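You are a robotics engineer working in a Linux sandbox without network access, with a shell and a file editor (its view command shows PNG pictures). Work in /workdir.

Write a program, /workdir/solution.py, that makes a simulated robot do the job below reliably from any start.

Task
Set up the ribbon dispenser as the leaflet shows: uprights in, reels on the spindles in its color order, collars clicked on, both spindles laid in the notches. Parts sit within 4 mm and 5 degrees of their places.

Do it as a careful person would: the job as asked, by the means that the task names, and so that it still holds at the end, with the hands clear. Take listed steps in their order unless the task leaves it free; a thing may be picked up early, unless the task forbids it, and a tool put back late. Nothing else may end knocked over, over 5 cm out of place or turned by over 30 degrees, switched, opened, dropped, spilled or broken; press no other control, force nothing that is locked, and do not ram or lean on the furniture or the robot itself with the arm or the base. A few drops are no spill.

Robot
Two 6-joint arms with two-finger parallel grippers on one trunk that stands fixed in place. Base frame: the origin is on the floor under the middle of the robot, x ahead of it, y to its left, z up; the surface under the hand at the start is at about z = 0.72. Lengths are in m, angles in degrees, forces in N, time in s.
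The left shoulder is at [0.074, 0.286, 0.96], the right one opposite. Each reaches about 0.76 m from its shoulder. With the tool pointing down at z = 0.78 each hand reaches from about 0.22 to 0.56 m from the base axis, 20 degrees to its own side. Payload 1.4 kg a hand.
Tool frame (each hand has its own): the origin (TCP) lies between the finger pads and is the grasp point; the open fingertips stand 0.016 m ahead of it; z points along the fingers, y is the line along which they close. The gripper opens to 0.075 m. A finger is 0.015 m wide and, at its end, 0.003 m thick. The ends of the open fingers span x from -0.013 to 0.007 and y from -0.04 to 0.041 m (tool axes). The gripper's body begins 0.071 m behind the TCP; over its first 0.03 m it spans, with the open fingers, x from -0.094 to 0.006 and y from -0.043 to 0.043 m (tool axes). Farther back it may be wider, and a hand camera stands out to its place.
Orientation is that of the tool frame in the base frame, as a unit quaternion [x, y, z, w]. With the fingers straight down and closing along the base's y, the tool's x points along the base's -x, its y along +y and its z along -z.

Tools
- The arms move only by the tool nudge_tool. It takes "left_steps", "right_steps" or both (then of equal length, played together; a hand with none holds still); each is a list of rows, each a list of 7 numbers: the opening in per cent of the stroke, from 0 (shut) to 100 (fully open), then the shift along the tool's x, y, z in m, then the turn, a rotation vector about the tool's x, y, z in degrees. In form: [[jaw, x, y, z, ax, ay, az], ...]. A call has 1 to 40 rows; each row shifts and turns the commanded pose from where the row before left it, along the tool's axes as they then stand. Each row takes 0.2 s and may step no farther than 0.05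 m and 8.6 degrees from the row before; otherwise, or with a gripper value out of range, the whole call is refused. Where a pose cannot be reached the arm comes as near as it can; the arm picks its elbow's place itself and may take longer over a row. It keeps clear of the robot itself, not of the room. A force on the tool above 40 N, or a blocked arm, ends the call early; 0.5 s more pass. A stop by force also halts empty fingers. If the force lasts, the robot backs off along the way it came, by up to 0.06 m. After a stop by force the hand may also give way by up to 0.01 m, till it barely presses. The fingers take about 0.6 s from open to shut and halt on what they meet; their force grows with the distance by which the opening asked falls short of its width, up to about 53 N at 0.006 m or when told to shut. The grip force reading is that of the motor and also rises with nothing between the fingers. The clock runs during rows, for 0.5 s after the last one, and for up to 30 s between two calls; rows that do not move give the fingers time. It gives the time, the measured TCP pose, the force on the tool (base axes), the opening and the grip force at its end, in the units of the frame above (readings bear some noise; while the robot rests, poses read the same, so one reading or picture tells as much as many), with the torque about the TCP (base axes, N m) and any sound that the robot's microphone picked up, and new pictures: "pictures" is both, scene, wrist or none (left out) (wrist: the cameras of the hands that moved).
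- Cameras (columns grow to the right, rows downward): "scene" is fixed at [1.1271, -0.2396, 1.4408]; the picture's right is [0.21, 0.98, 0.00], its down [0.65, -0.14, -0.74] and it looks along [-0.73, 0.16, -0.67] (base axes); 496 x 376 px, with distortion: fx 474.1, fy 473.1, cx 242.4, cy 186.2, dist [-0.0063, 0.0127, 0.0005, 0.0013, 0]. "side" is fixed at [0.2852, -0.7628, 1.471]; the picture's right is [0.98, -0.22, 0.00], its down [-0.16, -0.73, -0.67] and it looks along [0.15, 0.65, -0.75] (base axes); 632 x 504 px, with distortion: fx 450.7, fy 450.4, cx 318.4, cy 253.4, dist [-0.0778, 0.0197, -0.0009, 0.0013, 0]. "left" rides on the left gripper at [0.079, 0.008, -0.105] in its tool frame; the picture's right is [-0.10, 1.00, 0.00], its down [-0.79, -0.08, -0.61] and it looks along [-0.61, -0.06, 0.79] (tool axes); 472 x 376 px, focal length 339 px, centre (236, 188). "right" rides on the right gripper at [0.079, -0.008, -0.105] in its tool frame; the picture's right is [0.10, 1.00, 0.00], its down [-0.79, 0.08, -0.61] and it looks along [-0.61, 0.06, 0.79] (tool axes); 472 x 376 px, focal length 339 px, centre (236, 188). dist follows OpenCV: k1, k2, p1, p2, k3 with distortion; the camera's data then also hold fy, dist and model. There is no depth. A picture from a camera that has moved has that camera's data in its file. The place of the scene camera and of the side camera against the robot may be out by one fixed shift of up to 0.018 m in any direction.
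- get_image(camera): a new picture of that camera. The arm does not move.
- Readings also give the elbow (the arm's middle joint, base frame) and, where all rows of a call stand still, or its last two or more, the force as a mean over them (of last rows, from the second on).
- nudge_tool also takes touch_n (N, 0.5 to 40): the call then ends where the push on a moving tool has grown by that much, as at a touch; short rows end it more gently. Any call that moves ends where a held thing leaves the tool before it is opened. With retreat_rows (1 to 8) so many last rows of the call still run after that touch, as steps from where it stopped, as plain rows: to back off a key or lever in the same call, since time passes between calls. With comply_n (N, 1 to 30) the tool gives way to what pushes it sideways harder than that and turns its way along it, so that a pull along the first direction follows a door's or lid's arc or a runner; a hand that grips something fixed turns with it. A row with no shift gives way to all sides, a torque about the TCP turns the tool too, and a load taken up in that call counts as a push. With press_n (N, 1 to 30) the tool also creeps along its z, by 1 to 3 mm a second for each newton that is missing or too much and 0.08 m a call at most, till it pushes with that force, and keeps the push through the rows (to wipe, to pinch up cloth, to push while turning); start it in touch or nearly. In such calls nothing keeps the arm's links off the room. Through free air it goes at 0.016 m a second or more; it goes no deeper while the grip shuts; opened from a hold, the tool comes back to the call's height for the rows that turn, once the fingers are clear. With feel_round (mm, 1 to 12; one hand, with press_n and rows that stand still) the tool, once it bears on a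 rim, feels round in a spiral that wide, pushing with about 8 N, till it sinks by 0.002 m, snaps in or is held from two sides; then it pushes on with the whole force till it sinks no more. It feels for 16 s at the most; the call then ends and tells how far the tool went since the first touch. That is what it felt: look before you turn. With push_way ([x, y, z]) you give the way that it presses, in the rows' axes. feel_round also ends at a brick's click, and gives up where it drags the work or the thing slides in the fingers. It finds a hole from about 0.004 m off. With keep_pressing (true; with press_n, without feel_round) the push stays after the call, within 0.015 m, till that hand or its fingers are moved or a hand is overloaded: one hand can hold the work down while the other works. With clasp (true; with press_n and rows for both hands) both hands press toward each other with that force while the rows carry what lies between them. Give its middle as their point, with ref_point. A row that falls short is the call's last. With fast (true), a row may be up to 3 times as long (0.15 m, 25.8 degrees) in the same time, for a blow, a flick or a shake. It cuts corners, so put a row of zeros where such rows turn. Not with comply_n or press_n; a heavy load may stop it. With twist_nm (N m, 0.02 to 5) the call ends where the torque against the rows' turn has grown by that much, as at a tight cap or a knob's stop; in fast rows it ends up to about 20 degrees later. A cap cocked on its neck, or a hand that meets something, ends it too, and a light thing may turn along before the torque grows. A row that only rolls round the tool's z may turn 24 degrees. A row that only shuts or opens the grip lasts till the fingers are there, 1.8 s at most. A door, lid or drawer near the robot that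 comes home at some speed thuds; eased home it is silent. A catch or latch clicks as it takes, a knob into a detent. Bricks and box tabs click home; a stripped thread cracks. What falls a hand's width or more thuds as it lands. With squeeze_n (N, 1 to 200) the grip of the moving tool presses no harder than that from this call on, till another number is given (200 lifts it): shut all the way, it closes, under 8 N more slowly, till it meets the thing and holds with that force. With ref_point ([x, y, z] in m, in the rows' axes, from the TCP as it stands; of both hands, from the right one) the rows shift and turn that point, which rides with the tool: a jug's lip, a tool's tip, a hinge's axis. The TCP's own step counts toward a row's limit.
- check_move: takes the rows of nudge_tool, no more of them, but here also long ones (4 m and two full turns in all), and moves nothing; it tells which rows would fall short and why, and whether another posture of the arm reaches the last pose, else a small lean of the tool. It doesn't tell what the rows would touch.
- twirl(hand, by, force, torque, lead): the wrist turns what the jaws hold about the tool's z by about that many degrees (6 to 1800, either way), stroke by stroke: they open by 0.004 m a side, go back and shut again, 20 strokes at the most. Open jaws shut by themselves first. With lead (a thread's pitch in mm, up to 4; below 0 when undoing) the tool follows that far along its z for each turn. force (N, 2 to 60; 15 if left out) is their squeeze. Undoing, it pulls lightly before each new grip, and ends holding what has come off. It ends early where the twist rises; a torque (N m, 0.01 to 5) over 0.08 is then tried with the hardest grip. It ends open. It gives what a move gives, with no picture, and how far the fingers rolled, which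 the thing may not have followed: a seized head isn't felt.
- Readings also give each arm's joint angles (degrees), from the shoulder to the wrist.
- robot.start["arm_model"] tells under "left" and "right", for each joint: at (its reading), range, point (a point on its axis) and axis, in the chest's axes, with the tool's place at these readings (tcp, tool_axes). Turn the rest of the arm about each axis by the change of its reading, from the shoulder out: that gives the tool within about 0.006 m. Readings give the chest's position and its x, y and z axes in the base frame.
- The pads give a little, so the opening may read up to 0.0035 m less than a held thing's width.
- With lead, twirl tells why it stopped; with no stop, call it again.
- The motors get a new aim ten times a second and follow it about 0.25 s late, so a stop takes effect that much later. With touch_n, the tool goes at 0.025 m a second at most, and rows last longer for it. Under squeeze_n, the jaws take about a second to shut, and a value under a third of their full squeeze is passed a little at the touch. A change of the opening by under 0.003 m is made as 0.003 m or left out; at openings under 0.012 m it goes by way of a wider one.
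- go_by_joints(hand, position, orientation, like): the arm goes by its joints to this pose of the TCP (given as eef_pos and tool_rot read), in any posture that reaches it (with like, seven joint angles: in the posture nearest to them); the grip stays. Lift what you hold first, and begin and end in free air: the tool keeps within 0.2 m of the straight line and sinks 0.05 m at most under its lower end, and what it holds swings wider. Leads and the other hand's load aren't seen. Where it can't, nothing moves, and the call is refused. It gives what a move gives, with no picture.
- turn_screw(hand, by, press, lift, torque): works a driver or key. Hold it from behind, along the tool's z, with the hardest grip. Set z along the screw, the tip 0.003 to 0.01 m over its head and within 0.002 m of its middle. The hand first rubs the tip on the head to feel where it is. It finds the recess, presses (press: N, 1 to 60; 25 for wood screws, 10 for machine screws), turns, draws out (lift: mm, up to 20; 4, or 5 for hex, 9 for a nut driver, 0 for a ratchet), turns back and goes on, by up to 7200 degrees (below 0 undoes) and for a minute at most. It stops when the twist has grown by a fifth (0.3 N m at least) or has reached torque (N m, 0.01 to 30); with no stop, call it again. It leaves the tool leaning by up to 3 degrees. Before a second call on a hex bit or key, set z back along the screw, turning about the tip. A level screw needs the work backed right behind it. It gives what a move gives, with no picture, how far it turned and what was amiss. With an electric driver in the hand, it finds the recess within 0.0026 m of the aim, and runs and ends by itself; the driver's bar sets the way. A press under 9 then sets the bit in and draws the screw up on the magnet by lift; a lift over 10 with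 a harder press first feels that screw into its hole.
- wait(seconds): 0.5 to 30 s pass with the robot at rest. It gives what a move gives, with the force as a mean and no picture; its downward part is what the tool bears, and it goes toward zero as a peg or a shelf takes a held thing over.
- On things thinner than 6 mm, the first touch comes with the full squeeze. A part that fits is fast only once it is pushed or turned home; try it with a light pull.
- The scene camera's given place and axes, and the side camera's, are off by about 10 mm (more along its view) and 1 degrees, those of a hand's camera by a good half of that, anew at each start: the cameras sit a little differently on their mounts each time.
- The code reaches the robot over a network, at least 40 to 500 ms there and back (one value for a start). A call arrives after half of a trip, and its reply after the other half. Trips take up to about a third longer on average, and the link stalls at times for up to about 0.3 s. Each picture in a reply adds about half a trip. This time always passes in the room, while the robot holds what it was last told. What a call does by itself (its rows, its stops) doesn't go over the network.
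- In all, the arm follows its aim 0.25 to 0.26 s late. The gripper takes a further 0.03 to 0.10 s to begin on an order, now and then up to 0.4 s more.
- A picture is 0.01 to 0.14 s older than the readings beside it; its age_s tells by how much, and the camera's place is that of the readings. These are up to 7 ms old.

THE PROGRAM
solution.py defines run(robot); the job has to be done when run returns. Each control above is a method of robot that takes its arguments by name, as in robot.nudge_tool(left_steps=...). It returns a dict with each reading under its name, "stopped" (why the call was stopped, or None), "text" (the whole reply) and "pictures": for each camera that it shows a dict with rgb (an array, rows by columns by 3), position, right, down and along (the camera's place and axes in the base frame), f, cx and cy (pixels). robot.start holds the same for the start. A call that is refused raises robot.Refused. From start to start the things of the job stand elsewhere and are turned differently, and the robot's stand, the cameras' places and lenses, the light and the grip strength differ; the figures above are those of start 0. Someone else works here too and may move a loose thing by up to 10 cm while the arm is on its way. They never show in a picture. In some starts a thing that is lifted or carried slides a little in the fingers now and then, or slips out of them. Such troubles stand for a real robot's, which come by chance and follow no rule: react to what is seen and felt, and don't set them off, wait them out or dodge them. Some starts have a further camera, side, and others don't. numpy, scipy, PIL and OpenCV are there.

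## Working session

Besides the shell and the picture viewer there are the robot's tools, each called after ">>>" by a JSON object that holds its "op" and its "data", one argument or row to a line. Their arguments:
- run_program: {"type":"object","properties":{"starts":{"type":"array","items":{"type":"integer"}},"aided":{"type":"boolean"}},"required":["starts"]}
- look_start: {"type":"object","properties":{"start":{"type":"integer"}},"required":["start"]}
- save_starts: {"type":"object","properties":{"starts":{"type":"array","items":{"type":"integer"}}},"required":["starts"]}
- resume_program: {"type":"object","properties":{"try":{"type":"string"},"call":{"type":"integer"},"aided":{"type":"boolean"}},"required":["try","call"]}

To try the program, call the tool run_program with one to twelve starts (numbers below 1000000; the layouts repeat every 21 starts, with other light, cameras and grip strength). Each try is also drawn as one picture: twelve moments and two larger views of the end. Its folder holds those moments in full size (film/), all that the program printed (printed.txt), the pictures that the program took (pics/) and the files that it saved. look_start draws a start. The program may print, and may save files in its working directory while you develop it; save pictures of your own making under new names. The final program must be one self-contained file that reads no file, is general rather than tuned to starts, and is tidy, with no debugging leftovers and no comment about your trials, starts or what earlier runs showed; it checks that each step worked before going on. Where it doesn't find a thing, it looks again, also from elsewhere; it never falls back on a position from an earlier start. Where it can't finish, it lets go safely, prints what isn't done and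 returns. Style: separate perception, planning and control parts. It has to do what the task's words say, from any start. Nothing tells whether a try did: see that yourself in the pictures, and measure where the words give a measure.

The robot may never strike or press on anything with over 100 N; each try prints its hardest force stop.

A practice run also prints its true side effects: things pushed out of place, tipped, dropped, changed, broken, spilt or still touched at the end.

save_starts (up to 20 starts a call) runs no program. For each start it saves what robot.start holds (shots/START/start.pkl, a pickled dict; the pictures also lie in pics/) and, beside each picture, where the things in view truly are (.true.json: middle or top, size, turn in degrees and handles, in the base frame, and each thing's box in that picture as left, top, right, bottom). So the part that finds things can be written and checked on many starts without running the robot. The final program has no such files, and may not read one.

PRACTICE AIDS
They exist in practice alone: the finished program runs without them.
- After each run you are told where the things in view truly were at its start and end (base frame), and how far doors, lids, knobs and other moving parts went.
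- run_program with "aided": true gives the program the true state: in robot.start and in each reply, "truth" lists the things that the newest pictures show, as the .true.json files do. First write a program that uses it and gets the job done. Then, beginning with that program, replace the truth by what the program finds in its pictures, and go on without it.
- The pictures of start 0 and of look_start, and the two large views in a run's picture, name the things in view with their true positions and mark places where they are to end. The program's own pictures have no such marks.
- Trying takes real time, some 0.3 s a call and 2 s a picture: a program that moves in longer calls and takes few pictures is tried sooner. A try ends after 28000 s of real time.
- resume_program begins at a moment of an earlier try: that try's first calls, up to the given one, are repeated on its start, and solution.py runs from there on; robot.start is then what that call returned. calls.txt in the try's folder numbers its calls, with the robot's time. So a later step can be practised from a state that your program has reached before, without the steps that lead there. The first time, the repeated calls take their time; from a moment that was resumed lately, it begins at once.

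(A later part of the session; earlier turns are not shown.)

```bash
cd /workdir && cat src/a_geometry.py src/b_kit.py
```

```text
"""Sets up the ribbon dispenser: uprights in, reels and collars on the spindles, spindles in the notches.

The file has five parts: models (of the robot and of the kit), perception, planning, control and the job itself.
Lengths are in metres, angles in radians, poses are 4 x 4 matrices, and a small motion is a "twist": three shifts
and a rotation vector.
"""
import cv2
import numpy as np
from scipy import ndimage
from scipy.sparse.csgraph import dijkstra
from scipy.spatial.distance import cdist
from scipy.spatial.transform import Rotation

MM = 1e-3
DEG = np.pi / 180
X, Y, Z = np.eye(3)
TABLE = 0.72
HANDS = ("left", "right")


class Failure(Exception):
    """A step did not work."""


# ======================================================================================================================
# Models: poses
# ======================================================================================================================

def shift(offset):
    """Pose(s) that only translate."""
    offset = np.asarray(offset, float)
    pose = np.tile(np.eye(4), offset.shape[:-1] + (1, 1))
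    pose[..., :3, 3] = offset
    return pose


def turn(axis, angle):
    """Pose(s) that only rotate about a unit axis."""
    angle = np.asarray(angle, float)[..., None, None]
    cross = np.zeros((4, 4))
    cross[:3, :3] = np.cross(np.eye(3), axis)
    return np.eye(4) + np.sin(angle) * cross + (1 - np.cos(angle)) * (cross @ cross)


def from_twist(twist):
    pose = shift(twist[:3])
    pose[:3, :3] = Rotation.from_rotvec(twist[3:]).as_matrix()
    return pose


def twist_between(first, second):
    """The twist, in the axes of the first pose, that leads to the second."""
    step = np.linalg.solve(first, second)
    return np.r_[step[:3, 3], Rotation.from_matrix(step[:3, :3]).as_rotvec()]


def adjoint(pose):
    """The matrix that takes a twist in a pose's own axes to those of its parent."""
    matrix = np.zeros((6, 6))
    matrix[:3, :3] = matrix[3:, 3:] = pose[:3, :3]
    matrix[:3, 3:] = np.cross(pose[:3, 3], pose[:3, :3].T).T
    return matrix


def transform(pose, points):
    return points @ pose[:3, :3].T + pose[:3, 3]


def spread(mm, degrees):
    """Standard deviations of a twist; each argument is one number or three."""
    return np.r_[np.ones(3) * mm * MM, np.ones(3) * degrees * DEG]


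def norm(vectors):
    return np.linalg.norm(vectors, axis=-1)


def unit(vectors):
    return vectors / (norm(vectors)[..., None] + 1e-12)


def angle_between(first, second):
    return np.arccos(np.clip(np.sum(unit(first) * unit(second), axis=-1), -1, 1))


def degrees_from(first, last, step):
    return np.arange(first, last + step / 2, step) * DEG


inverse = np.linalg.inv


# ======================================================================================================================
# Models: the robot
# ======================================================================================================================

STROKE = 0.075
SHOULDER_OFFSET, UPPER_ARM, FOREARM, WRIST = 0.02, 0.264, 0.2523, 0.074
ELBOW_CRANK = 13.755 * DEG
TOOL_OFFSET = np.array([0.044, 0.0, 0.1663])
# Boxes round the pedestal, the beam that carries the arms and the mast.
TRUNK = (((-0.1, -0.09, 0.0), (0.09, 0.09, 0.8)), ((-0.1, -0.44, 0.785), (0.16, 0.44, 0.856)),
         ((-0.1, -0.05, 0.8), (0.01, 0.05, 2.0)))

# The outline of the finger on the tool's +y side as its hand's camera sees it: up the back, over the tip and down the
# far edge of the pad. y counts from the pad.
FINGER_OUTLINE = np.array([[6.56, 25.45, -55.98], [6.24, 7.47, -12.21], [6.27, 2.85, 13.66], [6.22, 0.43, 16.43],
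                           [-7.36, -0.29, 13.13], [-57.9, 2.55, -45.05]]) * MM
# Cross-sections of a finger: z, least x, thickness. The greatest x is FINGER_FRONT all the way.
FINGER_SECTIONS = np.array([[16, -7, 2.8], [8, -12, 4], [0, -19, 5.4], [-12, -29, 7.5], [-24, -40, 12.5],
                            [-38, -52, 18], [-50, -70, 23], [-58, -92, 26], [-72, -92, 26]]) * MM
FINGER_FRONT, FINGER_TIP = 6.5 * MM, 16.4 * MM


class Kinematics:
    """The nominal geometry of one arm. A posture is its six moving joints; most methods take stacks of them."""

    def __init__(self, hand, start):
        model = start["arm_model"][hand]
        self.side = 1.0 if hand == "right" else -1.0
        self.root = np.array(start["chest position"]) + np.r_[model["point"][0][:2], 0.0]
        self.low, self.high = np.delete(model["range"], 2, axis=0).T * DEG
        self.axes = np.array([self.side * Z, Y, Y, Y, self.side * X, self.side * Z])
        self.zeros = np.array([0, 0, -ELBOW_CRANK, ELBOW_CRANK, -np.pi / 2, 0])
        self.links = shift([self.root, SHOULDER_OFFSET * X, UPPER_ARM * Z, FOREARM * Z, WRIST * Z, 0 * Z, TOOL_OFFSET])

    def frames(self, posture, links=None):
        """The frames behind the six joints, and the tool's."""
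        links = self.links if links is None else links
        frames = [np.eye(4)]
        for joint in range(6):
            frames.append(frames[-1] @ links[joint] @ turn(self.axes[joint], posture[..., joint] + self.zeros[joint]))
        return np.stack(frames[1:] + [frames[-1] @ links[6]], axis=-3)

    def tool(self, posture):
        return self.frames(posture)[..., 6, :, :]

    def solve(self, tool):
        """The elbow-up posture(s) for tool pose(s); not a number where there is none."""
        axes = tool[..., :3, :3]
        wrist = tool[..., :3, 3] - axes @ TOOL_OFFSET - self.root
        bearing = np.arctan2(wrist[..., 1], wrist[..., 0])
        rest = turn(Z, -bearing)[..., :3, :3] @ axes
        pitch = np.arctan2(rest[..., 0, 2], rest[..., 2, 2]) % (2 * np.pi)
        yaw = -np.arcsin(np.clip(rest[..., 1, 2], -1, 1))
        roll = np.arctan2(rest[..., 1, 0], rest[..., 1, 1])
        out = norm(wrist[..., :2]) - SHOULDER_OFFSET - WRIST * np.sin(pitch)
        up = wrist[..., 2] - WRIST * np.cos(pitch)
        cosine = (out ** 2 + up ** 2 - UPPER_ARM ** 2 - FOREARM ** 2) / (2 * UPPER_ARM * FOREARM)
        bend = np.arccos(np.clip(cosine, -1, 1))
        shoulder = np.arctan2(out, up) - np.arctan2(FOREARM * np.sin(bend), UPPER_ARM + FOREARM * np.cos(bend))
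        elbow = bend + ELBOW_CRANK
        posture = np.stack([self.side * bearing, shoulder, elbow, pitch - shoulder - elbow,
                            np.pi / 2 + self.side * yaw, self.side * roll], axis=-1)
        return np.where((np.abs(cosine) < 1)[..., None], posture, np.nan)

    def leeway(self, posture):
        """How far a posture is from the joints' stops and from those where the arm loses a freedom."""
        low = np.maximum(self.low, np.array([-100, -55, 24, -88, 10, -118]) * DEG)
        high = np.minimum(self.high, np.array([100, 110, 165, 88, 170, 118]) * DEG)
        return np.nan_to_num(np.minimum(posture - low, high - posture).min(axis=-1), nan=-1.0)

    def gravity(self, frames):
        """The torque of the arm's own weight about each joint, roughly."""
        masses = ((1, 1.4, UPPER_ARM / 2 * Z), (2, 1.0, FOREARM / 2 * Z), (3, 0.5, np.array([-0.04, 0, 0.06])),
                  (4, 0.4, 0 * Z), (5, 0.7, np.array([0.006, 0, 0.08])))
        torques = np.zeros(6)
        for link, mass, middle in masses:
            levers = transform(frames[link], middle) - frames[:link + 1, :3, 3]
            axes = np.einsum("jab,jb->ja", frames[:link + 1, :3, :3], self.axes[:link + 1])
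            torques[:link + 1] += np.sum(np.cross(levers, -9.81 * mass * Z) * axes, axis=1)
        return torques

    def balls(self, opening):
        """Balls that cover the arm: rows of frame number, x, y, z and radius."""
        rows = [[0, 0, 0, -0.06, 0.045]] + [[1, 0, 0, z, 0.042] for z in np.linspace(0, UPPER_ARM, 7)]
        rows += [[2, -0.058 * (1 - t), 0, FOREARM * t, 0.04] for t in np.linspace(0, 1, 7)]
        rows += [[3, -0.02, 0, 0.035, 0.033], [3, -0.066, 0, 0.07, 0.041], [4, 0, 0, 0, 0.035], [4, 0, 0, 0.03, 0.033]]
        rows += [[6, -0.044, 0, -0.11, 0.033], [6, -0.08, 0, -0.105, 0.021], [6, 0.09, -0.009 * self.side, -0.118, 0.021]]
        rows += [[6, x, -0.005 * self.side, -0.125, 0.011] for x in np.linspace(-0.005, 0.06, 5)]
        rows += [[6, x, y, -0.081, 0.013] for x in np.linspace(-0.083, -0.005, 5) for y in np.linspace(-0.04, 0.04, 5)]
        for z, back, thickness in FINGER_SECTIONS:
            radius = thickness / 2
            count = int((FINGER_FRONT - back) / max(0.8 * thickness, 0.007)) + 2
            rows += [[6, x, sign * (opening / 2 + radius), min(z, FINGER_TIP - radius), radius] for sign in (-1, 1)
                     for x in np.linspace(back + radius, FINGER_FRONT - radius, count)]
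        return np.array(rows)


def place_balls(frames, balls):
    """The centres of an arm's balls, given its frames."""
    centres = np.empty(frames.shape[:-3] + (len(balls), 3))
    for link in np.unique(balls[:, 0]).astype(int):
        frame, mine = frames[..., link, :3, :], balls[:, 0] == link
        centres[..., mine, :] = balls[mine, 1:4] @ frame[..., :3].swapaxes(-1, -2) + frame[..., None, :, 3]
    return centres


# ======================================================================================================================
# Models: the kit
# ======================================================================================================================

# The leaflet's colour order, from each spindle's head to its collar: first the back spindle, then the front one.
COLOUR_ORDER = (("orange", "yellow", "green", "teal", "blue"), ("red", "pink", "white", "purple", "black"))
# The colour of each reel's label, relative to that of its card rim.
LABEL_TINTS = {"red": (0.75, 0.27, 0.31), "pink": (1.01, 0.74, 0.93), "white": (1.07, 1.1, 1.18),
               "purple": (0.56, 0.39, 0.8), "black": (0.22, 0.22, 0.23), "orange": (0.94, 0.6, 0.31),
               "yellow": (1.04, 0.97, 0.41), "green": (0.28, 0.55, 0.36), "teal": (0.28, 0.68, 0.76),
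               "blue": (0.27, 0.39, 0.78)}
# The tones of the other parts against the table's: the logarithms of brightness, red over green and green over blue,
# each with its spread.
TONES = {"table": ((0, 0, 0), (0.35, 0.045, 0.06)), "base": ((-0.04, 0.17, 0.22), (0.3, 0.06, 0.08)),
         "stand": ((-0.45, -0.21, -0.3), (0.35, 0.06, 0.08)), "collar": ((0, 0.05, 0.52), (0.6, 0.07, 0.16)),
         "upright": ((0.7, -0.12, -0.14), (0.25, 0.05, 0.06)), "spindle": ((0.25, -0.14, -0.18), (0.4, 0.05, 0.07))}

BASE_LENGTH, BASE_WIDTH, BASE_HEIGHT = 0.22, 0.16, 0.022
SLOT_OFFSET, SLOT_LENGTH, SLOT_WIDTH = 0.0835, 0.101, 0.0106
UPRIGHT_LENGTH, UPRIGHT_THICKNESS, UPRIGHT_HEIGHT = 0.13, 0.01, 0.078
TENON_LENGTH, TENON_HEIGHT = 0.1, 0.016
NOTCH_OFFSET, NOTCH_WIDTH, NOTCH_DEPTH, NOTCH_MOUTH, NOTCH_FLARE = 0.038, 0.0104, 0.023, 0.0183, 0.008
RACK_LENGTH, RACK_WIDTH, RACK_PITCH, RACK_FLOOR, RACK_HEIGHT = 0.09, 0.08, 0.044, 0.006, 0.02
STAND_SIDE, STAND_HEIGHT, STAND_BORE = 0.07, 0.0265, 0.0055
REEL_RADIUS, REEL_HEIGHT, REEL_BORE, LABEL_INNER, LABEL_OUTER = 0.029, 0.026, 0.0076, 0.013, 0.025
COLLAR_RADIUS, COLLAR_HEIGHT, COLLAR_BORE = 0.015, 0.012, 0.005
SPINDLE_LENGTH, STUB_LENGTH, HEAD_HEIGHT, ROD_LENGTH = 0.189, 0.0193, 0.008, 0.134
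PIN_RADIUS, HEAD_RADIUS, ROD_RADIUS = 0.004, 0.016, 0.005
ROD_START = STUB_LENGTH + HEAD_HEIGHT
ROD_END = ROD_START + ROD_LENGTH
RIBBON_RADIUS = 0.027
SPINDLE_SLANT = np.arctan((HEAD_RADIUS - PIN_RADIUS) / (SPINDLE_LENGTH - PIN_RADIUS - ROD_START))
EDGE_STEP = 3.5 * MM
SPINS, HALF_TURNS = turn(Z, degrees_from(0, 345, 15)), turn(Z, [0, np.pi])


def box(low, high):
    """A convex solid as rows of outward normal and offset; all solids have fourteen rows."""
    faces = np.c_[np.r_[np.eye(3), -np.eye(3)], np.r_[-np.array(high), low]]
    return np.resize(faces, (14, 4))


def drum(radius, bottom, top):
    angles = np.arange(12) * np.pi / 6
    wall = np.c_[np.cos(angles), np.sin(angles), np.zeros(12), np.full(12, -0.966 * radius)]
    return np.r_[wall, [[0, 0, 1, -top], [0, 0, -1, bottom]]]


def line_edge(start, end, brighter=(0, 0, 0)):
    """Samples of a straight edge: rows of point, piece of the edge and way to its brighter side (zero if unknown)."""
    start, end = np.array(start, float), np.array(end, float)
    count = max(1, int(norm(end - start) / EDGE_STEP))
    piece = (end - start) / count
    return np.c_[start + (np.arange(count)[:, None] + 0.5) * piece, np.tile(np.r_[piece, brighter], (count, 1))]


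def round_edge(radius, height, brighter_outside=0):
    count = max(14, int(2 * np.pi * radius / EDGE_STEP))
    outward = turn(Z, np.arange(count) * 2 * np.pi / count)[:, :3, 0]
    return np.c_[outward * radius + height * Z, np.cross(Z, outward) * 2 * np.pi * radius / count,
                 outward * brighter_outside]


def square_edge(middle, length, width, brighter_outside=0):
    corners = np.array(middle) + np.array([[1, -1, 0], [1, 1, 0], [-1, 1, 0], [-1, -1, 0]]) * [length / 2, width / 2, 0]
    return np.concatenate([line_edge(a, b, unit(np.cross(b - a, Z)) * brighter_outside)
                           for a, b in zip(corners, np.roll(corners, -1, axis=0))])


def pinch(height, pitch, depth):
    """A grasp in a part's frame. The point `depth` ahead of the TCP lies on the part's axis at the given height, the
    fingers close along y, and they point `pitch` away from straight down."""
    return shift(height * Z) @ turn(Y, np.pi - pitch) @ shift(-depth * Z)


class Grip:
    """How a part is held: how wide it is between the fingers, how hard it is squeezed, and the grasps to choose from."""

    def __init__(self, width, squeeze, grasps):
        self.width, self.squeeze, self.grasps = width, squeeze, np.array(grasps)

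    def opening(self, gap):
        return min(STROKE, self.width + 2 * gap)


class Shape:
    """A kind of part, with its origin under its middle and z up. Drums (radius, bottom, top) lie on the z axis;
    symmetries are the motions that leave it looking the same."""

    def __init__(self, kind, edges, boxes=(), drums=(), grip=None, symmetries=(np.eye(4),)):
        self.kind, self.drums, self.grip, self.symmetries = kind, drums, grip, np.array(symmetries)
        self.fixed_edges = np.concatenate(edges)
        self.solids = np.array([box(*corners) for corners in boxes] + [drum(*sizes) for sizes in drums])
        points = np.concatenate([self.fixed_edges] + [self.flanks(eye) for eye in (X, Y)])[:, :3]
        points = points[np.argsort(-norm(points[:, :2]), kind="stable")]
        self.skin = points[np.unique(np.round(points / 0.014), axis=0, return_index=True)[1]]
        self.middle = (points.min(axis=0) + points.max(axis=0)) / 2 * Z
        self.radius = norm(points - self.middle).max()

    def flanks(self, eye):
        """The outline of the drums' walls as seen from a point."""
        edges = [np.zeros((0, 9))]
        for radius, bottom, top in self.drums:
            grazing = np.arccos(min(1.0, radius / (norm(eye[:2]) + 1e-9)))
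            for foot in radius * turn(Z, np.arctan2(eye[1], eye[0]) + np.array([-grazing, grazing]))[:, :3, 0]:
                edges.append(line_edge(foot + bottom * Z, foot + top * Z))
        return np.concatenate(edges)

    def edges(self, eye):
        return np.r_[self.fixed_edges, self.flanks(eye)]


def base_shape():
    top = BASE_HEIGHT * Z
    edges = [square_edge(top, BASE_LENGTH, BASE_WIDTH), square_edge(0 * Z, BASE_LENGTH, BASE_WIDTH)[::4]]
    edges += [square_edge(top + sign * SLOT_OFFSET * X, SLOT_WIDTH, SLOT_LENGTH, 1) for sign in (-1, 1)]
    half = np.array([BASE_LENGTH, BASE_WIDTH, 0]) / 2
    return Shape("base", edges, boxes=[(-half, half + top)])


def stand_shape():
    top = STAND_HEIGHT * Z
    half = np.array([STAND_SIDE, STAND_SIDE, 0]) / 2
    edges = [square_edge(top, STAND_SIDE, STAND_SIDE), square_edge(0 * Z, STAND_SIDE, STAND_SIDE)[::2],
             round_edge(STAND_BORE, STAND_HEIGHT, 1)]
    edges += [line_edge(half * [a, b, 0], half * [a, b, 0] + top) for a in (-1, 1) for b in (-1, 1)]
    return Shape("stand", edges, boxes=[(-half, half + top)])


def upright_shape():
    end, top, side, floor = UPRIGHT_LENGTH / 2, UPRIGHT_HEIGHT, UPRIGHT_THICKNESS / 2, UPRIGHT_HEIGHT - NOTCH_DEPTH
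    inner, outer = NOTCH_OFFSET - NOTCH_WIDTH / 2, NOTCH_OFFSET + NOTCH_WIDTH / 2
    inner_lip, outer_lip = NOTCH_OFFSET - NOTCH_MOUTH / 2, NOTCH_OFFSET + NOTCH_MOUTH / 2
    half = [(TENON_LENGTH / 2, 0), (TENON_LENGTH / 2, TENON_HEIGHT), (end, TENON_HEIGHT), (end, top), (outer_lip, top),
            (outer, top - NOTCH_FLARE), (outer, floor), (inner, floor), (inner, top - NOTCH_FLARE), (inner_lip, top)]
    profile = np.array([[x, 0, z] for x, z in half] + [[-x, 0, z] for x, z in half[::-1]])
    edges = [line_edge(a + y * Y, b + y * Y) for a, b in zip(profile, np.roll(profile, -1, axis=0)) for y in (-side, side)]
    edges += [line_edge(corner - side * Y, corner + side * Y) for corner in profile if corner[2] == top]
    spans = [(-TENON_LENGTH / 2, TENON_LENGTH / 2, 0, floor), (-end, end, TENON_HEIGHT, floor),
             (-end, -outer_lip, TENON_HEIGHT, top), (-inner_lip, inner_lip, TENON_HEIGHT, top),
             (outer_lip, end, TENON_HEIGHT, top)]
    grip = Grip(UPRIGHT_THICKNESS, 200, [pinch(top - 0.018, pitch, 0) for pitch in degrees_from(-50, 50, 10)])
    return Shape("upright", edges, [((a, -side, c), (b, side, d)) for a, b, c, d in spans], (), grip, HALF_TURNS)


def disc_grasps(depth):
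    """Grasps across a disc that keep the fingertips just off the surface on which it lies."""
    return [pinch(3 * MM + (FINGER_TIP - depth) * np.cos(pitch) + 7 * MM * abs(np.sin(pitch)), pitch, depth)
            for pitch in degrees_from(-90, 90, 7.5)]


def reel_shape(label_shows):
    rings = [(REEL_BORE, 1), (REEL_RADIUS, -1)] + [(LABEL_INNER, -1), (LABEL_OUTER, 1)] * label_shows
    edges = [round_edge(radius, height, side) for radius, side in rings for height in (0, REEL_HEIGHT)]
    card = 1.5 * MM
    drums = [(REEL_RADIUS, 0, card), (RIBBON_RADIUS, 0, REEL_HEIGHT), (REEL_RADIUS, REEL_HEIGHT - card, REEL_HEIGHT)]
    flip = shift(REEL_HEIGHT * Z) @ turn(X, np.pi)
    return Shape("reel", edges, (), drums, Grip(2 * REEL_RADIUS, 25, disc_grasps(2 * MM)), np.r_[SPINS, flip @ SPINS])


def collar_shape():
    edges = [round_edge(radius, height) for radius in (COLLAR_BORE, COLLAR_RADIUS) for height in (0, COLLAR_HEIGHT)]
    grip = Grip(2 * COLLAR_RADIUS, 200, disc_grasps(9 * MM))
    return Shape("collar", edges, (), [(COLLAR_RADIUS, 0, COLLAR_HEIGHT)], grip, SPINS)


def spindle_shape():
    edges = [round_edge(HEAD_RADIUS, STUB_LENGTH), round_edge(HEAD_RADIUS, ROD_START), round_edge(PIN_RADIUS, 0),
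             round_edge(PIN_RADIUS / 2, SPINDLE_LENGTH - 0.5 * MM)]
    drums = [(PIN_RADIUS, 0, STUB_LENGTH), (HEAD_RADIUS, STUB_LENGTH, ROD_START), (ROD_RADIUS, ROD_START, ROD_END),
             (PIN_RADIUS, ROD_END, SPINDLE_LENGTH - 3 * MM)]
    grasps = []
    for height in (0.07, 0.085, 0.1, 0.115, 0.13):
        room = HEAD_RADIUS - (height - ROD_START) * np.sin(SPINDLE_SLANT) - 2 * MM
        for pitch in np.r_[degrees_from(-140, -40, 10), degrees_from(40, 140, 10)]:
            overshoot = (room - 5 * MM * abs(np.cos(pitch))) / abs(np.sin(pitch))
            grasps.append(pinch(height, pitch, FINGER_TIP - overshoot))
    return Shape("spindle", edges, (), drums, Grip(2 * ROD_RADIUS, 200, grasps), SPINS)


def rack_shape():
    half = np.array([RACK_LENGTH, RACK_WIDTH, 0]) / 2
    return Shape("rack", [square_edge(RACK_HEIGHT * Z, RACK_LENGTH, RACK_WIDTH)], boxes=[(-half, half + RACK_HEIGHT * Z)])


BASE, STAND, UPRIGHT, COLLAR, SPINDLE = base_shape(), stand_shape(), upright_shape(), collar_shape(), spindle_shape()
REEL, WHITE_REEL, RACK = reel_shape(True), reel_shape(False), rack_shape()
IN_STAND = shift((STAND_HEIGHT - STUB_LENGTH) * Z)
ON_ITS_SIDE = turn(Y, np.pi / 2 + SPINDLE_SLANT) @ shift(-SPINDLE.middle)
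ON_ITS_SIDE[2, 3] += HEAD_RADIUS * np.cos(SPINDLE_SLANT) - (SPINDLE.middle[2] - ROD_START) * np.sin(SPINDLE_SLANT)
# The ways in which parts rest on the table: the pose, the height of the outline as seen from above, the turns to try,
# and how sure the pose is once that outline has been found.
RESTS = {"base": [(np.eye(4), BASE_HEIGHT, degrees_from(0, 177, 3), spread([2, 2, 0.1], [0.05, 0.05, 2]))],
         "stand": [(np.eye(4), STAND_HEIGHT, degrees_from(0, 85, 5), spread([3, 3, 0.1], [0.05, 0.05, 4]))],
         "collar": [(np.eye(4), COLLAR_HEIGHT, [0.0], spread([2, 2, 0.1], 0.1))],
         "upright": [(shift(RACK_FLOOR * Z), RACK_FLOOR + UPRIGHT_HEIGHT, degrees_from(0, 177, 3),
                      spread([3, 3, 0.2], [0.7, 0.2, 2]))],
         "spindle": [(ON_ITS_SIDE, 0.012, degrees_from(0, 357, 3), spread([3, 1.5, 5], [1.5, 3, 0]))]}
# A full spindle is carried by its middle reel.
FULL_SPINDLE_GRIP = Grip(2 * REEL_RADIUS, 35, [pinch(ROD_START + 2.5 * REEL_HEIGHT, sign * pitch, 2 * MM)
                                               for sign in (1, -1) for pitch in degrees_from(50, 110, 10)])
```

```bash
cd /workdir && cat src/c_estimate.py
```

```text
# ======================================================================================================================
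# Perception: one estimate of the arms' errors, the cameras' places and the parts' poses
# ======================================================================================================================

class Estimate:
    """The joint uncertainty of all that is estimated, kept by a Kalman filter. Each owner keeps its own mean."""

    def __init__(self):
        self.cov = np.zeros((0, 0))
        self.owners = []

    def enrol(self, owner, sigmas):
        known = len(self.cov)
        self.cov = np.pad(self.cov, (0, len(sigmas)))
        self.owners.append(owner)
        span = slice(known, len(self.cov))
        self.forget(span, sigmas)
        return span

    def forget(self, span, sigmas):
        self.cov[span] = self.cov[:, span] = 0
        self.cov[span, span] = np.diag(np.square(sigmas))

    def widen(self, span, block):
        """A Jacobian with respect to one owner's errors as one with respect to all."""
        full = np.zeros((6, len(self.cov)))
        full[:, span] = block
        return full

    def update(self, jacobian, residual, noise):
        gain = self.cov @ jacobian.T @ inverse(jacobian @ self.cov @ jacobian.T + noise)
        keep = np.eye(len(self.cov)) - gain @ jacobian
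        self.cov = keep @ self.cov @ keep.T + gain @ noise @ gain.T
        step = gain @ residual
        for owner in self.owners:
            owner.correct(step[owner.span])


class Stance:
    """What an arm reads at one moment; slack tells to which side its first joint's play hangs."""

    def __init__(self, hand, reply, slack):
        self.posture = np.delete(reply[hand + "_joint angles"], 2) * DEG
        self.tool = shift(reply[hand + "_eef_pos"])
        self.tool[:3, :3] = Rotation.from_quat(reply[hand + "_tool_rot"]).as_matrix()
        self.opening = reply[hand + "_width"]
        self.force = np.array(reply[hand + "_ft_force"])
        self.slack = slack


class Arm:
    """Where an arm truly is. Its errors: a twist for each link; sag, play and a passing drift for each joint."""

    SAG, PLAY, DRIFT = slice(42, 48), slice(48, 54), slice(54, 60)
    DRIFT_SIZE = np.array([0.06, 0.05, 0.07, 0.1, 0.1, 0.12]) * DEG

    def __init__(self, hand, start, estimate):
        self.hand, self.estimate = hand, estimate
        self.model = Kinematics(hand, start)
        self.stance = Stance(hand, start, 0.0)
        self.errors = np.r_[np.zeros(42), [0, 0.05, 0.05, 0.2, 0.2, 0.2], np.full(6, 0.12), np.zeros(6)] * DEG
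        links = [spread(0.7 if joint else 4, 0.45 + np.abs(axis) * zero_error)
                 for joint, (axis, zero_error) in enumerate(zip(self.model.axes, (0.7, 0.4, 0.4, 1.5, 2, 2)))]
        self.sigmas = np.concatenate(links + [spread(0.8, 0.5), np.array([0, 0.04, 0.05, 0.2, 0.3, 0.3]) * DEG,
                                              np.full(6, 0.06 * DEG), self.DRIFT_SIZE])
        self.span = estimate.enrol(self, self.sigmas)
        self.mount = inverse(self.stance.tool) @ given_pose(start["pictures"][hand])

    def correct(self, step):
        self.errors = self.errors + step

    def read(self, reply):
        stance = Stance(self.hand, reply, self.stance.slack)
        travel = stance.posture - self.stance.posture
        stance.slack = np.clip(stance.slack - travel[0] / (0.15 * DEG), -1, 1)
        self.stance = stance
        self.fade_drift(np.exp(-norm(travel) / (40 * DEG)))

    def fade_drift(self, kept):
        drift = np.arange(self.span.start, self.span.stop)[self.DRIFT]
        self.errors[self.DRIFT] *= kept
        self.estimate.cov[drift] *= kept
        self.estimate.cov[:, drift] *= kept
        self.estimate.cov[drift, drift] += (1 - kept ** 2) * self.DRIFT_SIZE ** 2

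    def loads(self, posture, slack):
        """Each joint's torque, and the side to which its play hangs."""
        torques = self.model.gravity(self.model.frames(posture))
        return torques, np.r_[slack, np.tanh(torques[1:] / [0.3, 0.3, 0.1, 0.08, 0.02])]

    def true_frames(self, posture, slack):
        torques, sides = self.loads(posture, slack)
        links = self.model.links @ np.array([from_twist(twist) for twist in self.errors[:42].reshape(7, 6)])
        bent = posture + self.errors[self.SAG] * torques + self.errors[self.PLAY] * sides + self.errors[self.DRIFT]
        return self.model.frames(bent, links), links

    def pose(self, stance=None):
        """The tool's true pose."""
        stance = stance or self.stance
        frames, _ = self.true_frames(stance.posture, stance.slack)
        return frames[6] @ inverse(self.model.tool(stance.posture)) @ stance.tool

    def jacobian(self, stance=None):
        stance = stance or self.stance
        frames, links = self.true_frames(stance.posture, stance.slack)
        seats = [adjoint(before @ link) for before, link in zip([np.eye(4), *frames[:6]], links)]
        joints = np.array([seat[:, 3:] @ axis for seat, axis in zip(seats, self.model.axes)]).T
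        torques, sides = self.loads(stance.posture, stance.slack)
        return self.estimate.widen(self.span, np.hstack(seats + [joints * torques, joints * sides, joints]))

    def zero_errors(self):
        """By about how much each joint stands beyond its reading."""
        return np.sum(self.errors[:36].reshape(6, 6)[:, 3:] * self.model.axes, axis=1)

    def reading_for(self, tool, slack=0.0):
        """The posture that the motors read when the tool truly has this pose."""
        posture = self.model.solve(tool) - self.zero_errors()
        for _ in range(3):
            frames, _ = self.true_frames(posture, slack)
            joints = np.array([adjoint(inverse(frames[6]) @ frame)[:, 3:] @ axis
                               for frame, axis in zip(frames, self.model.axes)]).T
            error = twist_between(frames[6], tool)
            posture = posture + np.linalg.solve(joints.T @ joints + 1e-5 * np.eye(6), joints.T @ error)
        return posture


class Placed:
    """Something with an uncertain pose on its parent: a hand, another thing, or (None) the room."""

    def __init__(self, estimate, pose, sigmas):
        self.estimate, self.parent, self.local = estimate, None, pose
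        self.sigmas = sigmas
        self.span = estimate.enrol(self, sigmas)

    def correct(self, step):
        self.local = self.local @ from_twist(step)

    def place(self, local, sigmas, parent=None):
        self.parent, self.local, self.sigmas = parent, local, sigmas
        self.estimate.forget(self.span, sigmas)

    def loosen(self, cov):
        self.estimate.cov[self.span, self.span] += cov

    def pose(self):
        return self.parent.pose() @ self.local if self.parent else self.local

    def jacobian(self):
        own = self.estimate.widen(self.span, adjoint(self.pose()))
        return own + self.parent.jacobian() if self.parent else own

    def rests_on(self, other):
        return self is other or self.parent is other or (isinstance(self.parent, Placed) and self.parent.rests_on(other))


class Thing(Placed):
    """A part of the kit."""

    def __init__(self, estimate, name, shape, pose, sigmas):
        super().__init__(estimate, pose, sigmas)
        self.name, self.shape, self.grip = name, shape, shape.grip

    def middle(self):
        return transform(self.pose(), self.shape.middle)

    def solids(self):
        return self.shape.solids @ inverse(self.pose())


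# ======================================================================================================================
# Perception: pictures, and fitting a shape's edges to them
# ======================================================================================================================

# Brightness and two colour differences, from red, green and blue.
OPPONENTS = np.array([[0.33, 0.8, -0.45], [0.34, 0.0, 0.9], [0.33, -0.8, -0.45]], np.float32)


def given_pose(picture):
    pose = shift(picture["position"])
    pose[:3, :3] = Rotation.from_matrix(np.c_[picture["right"], picture["down"], picture["along"]]).as_matrix()
    return pose


def sample(image, pixels, method=cv2.INTER_LINEAR, border=cv2.BORDER_REPLICATE):
    pixels = np.clip(pixels, -1e4, 1e4).astype(np.float32)
    return cv2.remap(image, pixels[..., 0], pixels[..., 1], method, borderMode=border)


class View:
    """One picture, with the camera that took it: a hand's, or one that is fixed in the room."""

    def __init__(self, picture, camera, arms):
        self.camera = camera
        self.stance = camera.stance if camera in arms else None
        self.rgb = np.ascontiguousarray(picture["rgb"])
        self.channels = cv2.GaussianBlur(self.rgb.astype(np.float32), (0, 0), 0.6) @ OPPONENTS
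        self.focal = np.array([picture["f"], picture.get("fy", picture["f"])])
        self.centre = np.array([picture["cx"], picture["cy"]]) - 0.5
        self.distortion = picture.get("dist")
        self.clear = np.pad(np.ones(np.subtract(self.rgb.shape[:2], 6), np.uint8), 3)
        for arm in arms:
            if arm is not camera:
                self.mask_arm(arm)
        self.mask_fingers()

    def pose(self):
        return self.camera.pose(self.stance) @ self.camera.mount if self.stance else self.camera.pose()

    def jacobian(self):
        return self.camera.jacobian(self.stance) if self.stance else self.camera.jacobian()

    def project(self, points):
        """Pixels of points given in the camera's frame; far outside the picture for those that it cannot see."""
        flat = np.clip(points[..., :2] / np.maximum(points[..., 2:], 1e-6), -50, 50)
        if self.distortion is not None:
            k1, k2, p1, p2, k3 = self.distortion
            x, y = flat[..., 0], flat[..., 1]
            square = x * x + y * y
            radial = 1 + square * (k1 + square * (k2 + square * k3))
            bent = np.stack([x * radial + 2 * p1 * x * y + p2 * (square + 2 * x * x),
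                             y * radial + 2 * p2 * x * y + p1 * (square + 2 * y * y)], axis=-1)
            flat = np.where(square[..., None] < 1.3, bent, flat)
        return flat * self.focal + self.centre

    def pixels(self, points):
        return self.project(transform(inverse(self.pose()), points))

    def shows(self, pixels):
        return sample(self.open, pixels, cv2.INTER_NEAREST, cv2.BORDER_CONSTANT) > 0

    def mask_arm(self, arm):
        balls = arm.model.balls(arm.stance.opening)
        centres = place_balls(inverse(self.pose()) @ arm.true_frames(arm.stance.posture, 0.0)[0], balls)
        for centre, pixel, radius in zip(centres, self.project(centres), balls[:, 4]):
            if centre[2] > 0.5 * norm(centre):
                size = (radius + 3 * MM) * self.focal[0] * norm(centre) / centre[2] ** 2
                cv2.circle(self.clear, (int(pixel[0]), int(pixel[1])), int(size) + 2, 0, -1)

    def mask_fingers(self):
        """Leave open only those pixels that show neither an arm nor the camera's own gripper."""
        self.open = self.clear.copy()
        if not self.stance:
            return
        root = np.array([[-60, 0, -75], [6.5, 0, -85], [6.5, 27, -85], [6.5, 27, -61]]) * MM
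        finger = np.r_[FINGER_OUTLINE, root] + self.stance.opening / 2 * Y
        rail = np.array([[6.5, -65, -58], [6.5, 65, -58], [6.5, 65, -100], [6.5, -65, -100]]) * MM
        for outline in (finger, finger * [1, -1, 1], rail):
            corners = self.project(transform(inverse(self.camera.mount), outline)).round().astype(np.int32)
            cv2.fillPoly(self.open, [corners], 0)
            cv2.polylines(self.open, [corners], True, 0, 7)

    def edge_strength(self, pixels, normals, signs, offsets):
        """How strong an edge is at each offset (half a pixel apart) along each normal, from 0 up."""
        offsets = np.r_[offsets[0] - [1, 0.5], offsets, offsets[-1] + [0.5, 1]]
        line = pixels[:, None] + normals[:, None] * offsets[:, None]
        along = (normals[:, ::-1] * [1, -1])[:, None]
        profiles = sum(sample(self.channels, line + along * aside, cv2.INTER_CUBIC) for aside in (-1, 0, 1)) / 3
        slope = (profiles[:, 4:] + profiles[:, 3:-1] - profiles[:, 1:-3] - profiles[:, :-4]) / 2
        strength = norm(slope) / (profiles[..., 0].mean(axis=1, keepdims=True) + 40)
        wrong_way = slope[..., 0] * signs[:, None] < 0
        return strength * np.where(wrong_way, 0.1, 1) * self.shows(line[:, 2:-2])


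def hidden(eye, points, solids):
    """Which points have one of the solids between them and the eye."""
    if not len(solids):
        return np.zeros(len(points), bool)
    at_eye = solids[..., :3] @ eye + solids[..., 3] + 0.25 * MM
    at_points = np.einsum("sfa,na->nsf", solids[..., :3], points) + solids[..., 3] + 0.25 * MM
    crossing = at_eye / np.where(at_eye == at_points, 1e-12, at_eye - at_points)
    entry = np.where(at_eye >= at_points, crossing, 0).max(axis=-1).clip(min=0)
    leaving = np.where(at_eye < at_points, crossing, 1).min(axis=-1).clip(max=1)
    return (entry < leaving).any(axis=-1)


class EdgeFit:
    """Fits a shape's pose in a camera's frame to the edges in its picture.

    Afterwards, amount tells how much of the shape's edges should show (in pairs of pixels), share how many of those
    were found, and information how well they fix the pose.
    """

    FAINT = 0.03
    # By how many pixels edges are found off their places: one by one, all together, and all together on chrome.
    SCATTER, BIAS, GLOSSY_BIAS = 0.35, 0.14, 0.3

    def __init__(self, view, shape, pose, cov, screens=()):
        self.view, self.shape, self.screens = view, shape, screens
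        self.prior, self.cov = pose, cov + np.diag(spread(0.02, 0.02) ** 2)
        self.pose, self.information, self.share, self.amount = pose, np.zeros((6, 6)), 0.0, 0.0
        for width in (1.0, 0.4, 0.2):
            if self.linearise():
                self.search(width)
        for reach in (2.5, 2.0, 2.0):
            if self.linearise():
                self.refine(reach)

    def linearise(self):
        """Find the visible edges, and how each moves across itself with the pose."""
        eye = inverse(self.pose)[:3, 3]
        edges = self.shape.edges(eye)
        edges = edges[self.view.shows(self.view.project(transform(self.pose, edges[None, :, :3])))[0]]
        edges = edges[~hidden(eye, edges[:, :3], self.shape.solids)]
        edges = edges[~hidden(np.zeros(3), transform(self.pose, edges[:, :3]), self.screens)]
        points, small = edges[:, :3], 1e-5
        self.pixels = self.view.project(transform(self.pose, points))

        def flow(motion):
            return (self.view.project(transform(self.pose, points + small * motion)) - self.pixels) / small

        pieces = flow(edges[:, 3:6])
        self.normals = unit(pieces)[:, ::-1] * [1, -1]
        self.weights = np.minimum(norm(pieces) / 2, 1.5)
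        self.signs = np.sign(np.sum(flow(edges[:, 6:]) * self.normals, axis=1))
        motions = [X, Y, Z] + [np.cross(axis, points) for axis in (X, Y, Z)]
        self.slopes = np.array([np.sum(flow(motion) * self.normals, axis=1) for motion in motions]).T
        self.amount = self.weights.sum()
        return len(points) >= 6

    def search(self, width):
        """Move to the pose under which most edges lie, by sampling poses and closing in on the best."""
        cov = self.cov * width ** 2
        reach = min(3 * np.sqrt(np.sum(self.slopes @ cov * self.slopes, axis=1).mean()), 60)
        if reach < 1.5:
            return
        offsets = np.arange(-np.ceil(reach), np.ceil(reach) + 0.1, 0.5)
        strength = self.view.edge_strength(self.pixels, self.normals, self.signs, offsets)
        strength = strength / (strength + 4 * self.FAINT)
        here, stiffness = twist_between(self.prior, self.pose), inverse(self.cov)
        rows, mean, dice = np.arange(len(strength)), np.zeros(6), np.random.default_rng(0)
        for blur in np.geomspace(max(reach / 5, 1.0), 1.0, 7):
            smooth = np.pad(ndimage.gaussian_filter1d(strength, blur, axis=1), ((0, 0), (1, 1)))
            steps = mean + dice.standard_normal((500, 6)) @ np.linalg.cholesky(cov).T
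            columns = np.clip(np.rint((steps @ self.slopes.T - offsets[0]) * 2) + 1, 0, len(offsets) + 1).astype(int)
            scores = smooth[rows, columns] @ self.weights / self.amount
            scores -= 0.002 * np.sum((here + steps) @ stiffness * (here + steps), axis=1)
            best = steps[np.argsort(-scores)[:35]]
            mean, cov = best.mean(axis=0), 1.2 * np.cov(best.T) + 0.05 * cov
        self.pose = self.pose @ from_twist(mean)

    def refine(self, reach):
        """Pull the edges onto the nearest ones in the picture."""
        offsets = np.arange(-reach, reach + 0.1, 0.5)
        strength = self.view.edge_strength(self.pixels, self.normals, self.signs, offsets)
        before, peak, after = strength[:, :-2], strength[:, 1:-1], strength[:, 2:]
        merit = np.sqrt(peak) * np.exp(-0.5 * (offsets[1:-1] / (0.7 * reach)) ** 2)
        merit *= (peak >= before) & (peak > after) & (peak > self.FAINT) & (np.minimum(before, after) > 0)
        pick = np.arange(len(merit)), merit.argmax(axis=1)
        gaps = offsets[1:-1][pick[1]] + 0.25 * (after - before)[pick] / ((2 * peak - before - after)[pick] + 1e-6)
        found = merit[pick] > 0
        gaps = np.where(found, gaps, 0)
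        trust = self.weights * found / (self.SCATTER ** 2 + (0.8 * self.FAINT / (peak[pick] + 1e-6)) ** 2)
        here, stiffness, step = twist_between(self.prior, self.pose), inverse(self.cov), np.zeros(6)
        for scale in (1.5, 1.0, 0.7, 0.6):
            weights = trust / (1 + ((gaps - self.slopes @ step) / scale) ** 2) ** 2
            self.information = self.slopes.T @ (self.slopes * weights[:, None])
            step = np.linalg.solve(self.information + stiffness, self.slopes.T @ (weights * gaps) - stiffness @ here)
        self.share = self.weights @ (found & (np.abs(gaps - self.slopes @ step) < 0.8)) / self.amount
        self.pose = self.pose @ from_twist(step)

    def surprise(self):
        """By how many standard deviations the fit lies off the expected pose."""
        step, noise = self.measurement()
        return np.sqrt(step @ np.linalg.solve(self.cov + noise, step))

    def measurement(self):
        """What the picture alone tells: the twist from the expected pose, and its covariance."""
        stiffness, step = inverse(self.cov), twist_between(self.prior, self.pose)
        noise = inverse(self.information + 0.01 * stiffness)
        bias = self.GLOSSY_BIAS if self.shape is SPINDLE else self.BIAS
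        return step + noise @ stiffness @ step, (4 + self.amount * (bias / self.SCATTER) ** 2) * noise


class Fingers:
    """The outline of a gripper's fingers at some opening, as a shape to fit."""

    solids = ()

    def __init__(self, opening):
        self.outlines = [(FINGER_OUTLINE + opening / 2 * Y) * [1, sign, 1] for sign in (1, -1)]

    def edges(self, _):
        edges = []
        for corners, outside in zip(self.outlines, (Y, -Y)):
            for start, end, brighter in zip(corners, corners[1:], (outside, outside, Z, -outside, -outside)):
                edges.append(line_edge(0.92 * start + 0.08 * end, 0.08 * start + 0.92 * end, brighter))
        return np.concatenate(edges)


def find_mount(arm, views):
    """Find where a hand's camera truly sits, from the fingers in its pictures."""
    for view in views:
        view.open = view.clear
    tool = inverse(arm.mount)
    lever = adjoint(arm.mount)
    cov = lever @ np.diag(spread([4.5, 4.5, 8], 0.45) ** 2) @ lever.T
    fits = [EdgeFit(view, Fingers(view.stance.opening), tool, cov) for view in views]
    start = max(fits, key=lambda fit: fit.share).pose
    fits = [EdgeFit(view, Fingers(view.stance.opening), start, 0.05 * cov) for view in views]
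    fits = [fit for fit in fits if fit.share > 0.5]
    information = sum(fit.information for fit in fits) + inverse(cov)
    pull = sum(fit.information @ twist_between(start, fit.pose) for fit in fits) + inverse(cov) @ twist_between(start, tool)
    arm.mount = inverse(start @ from_twist(np.linalg.solve(information, pull)))
    for view in views:
        view.mask_fingers()
```

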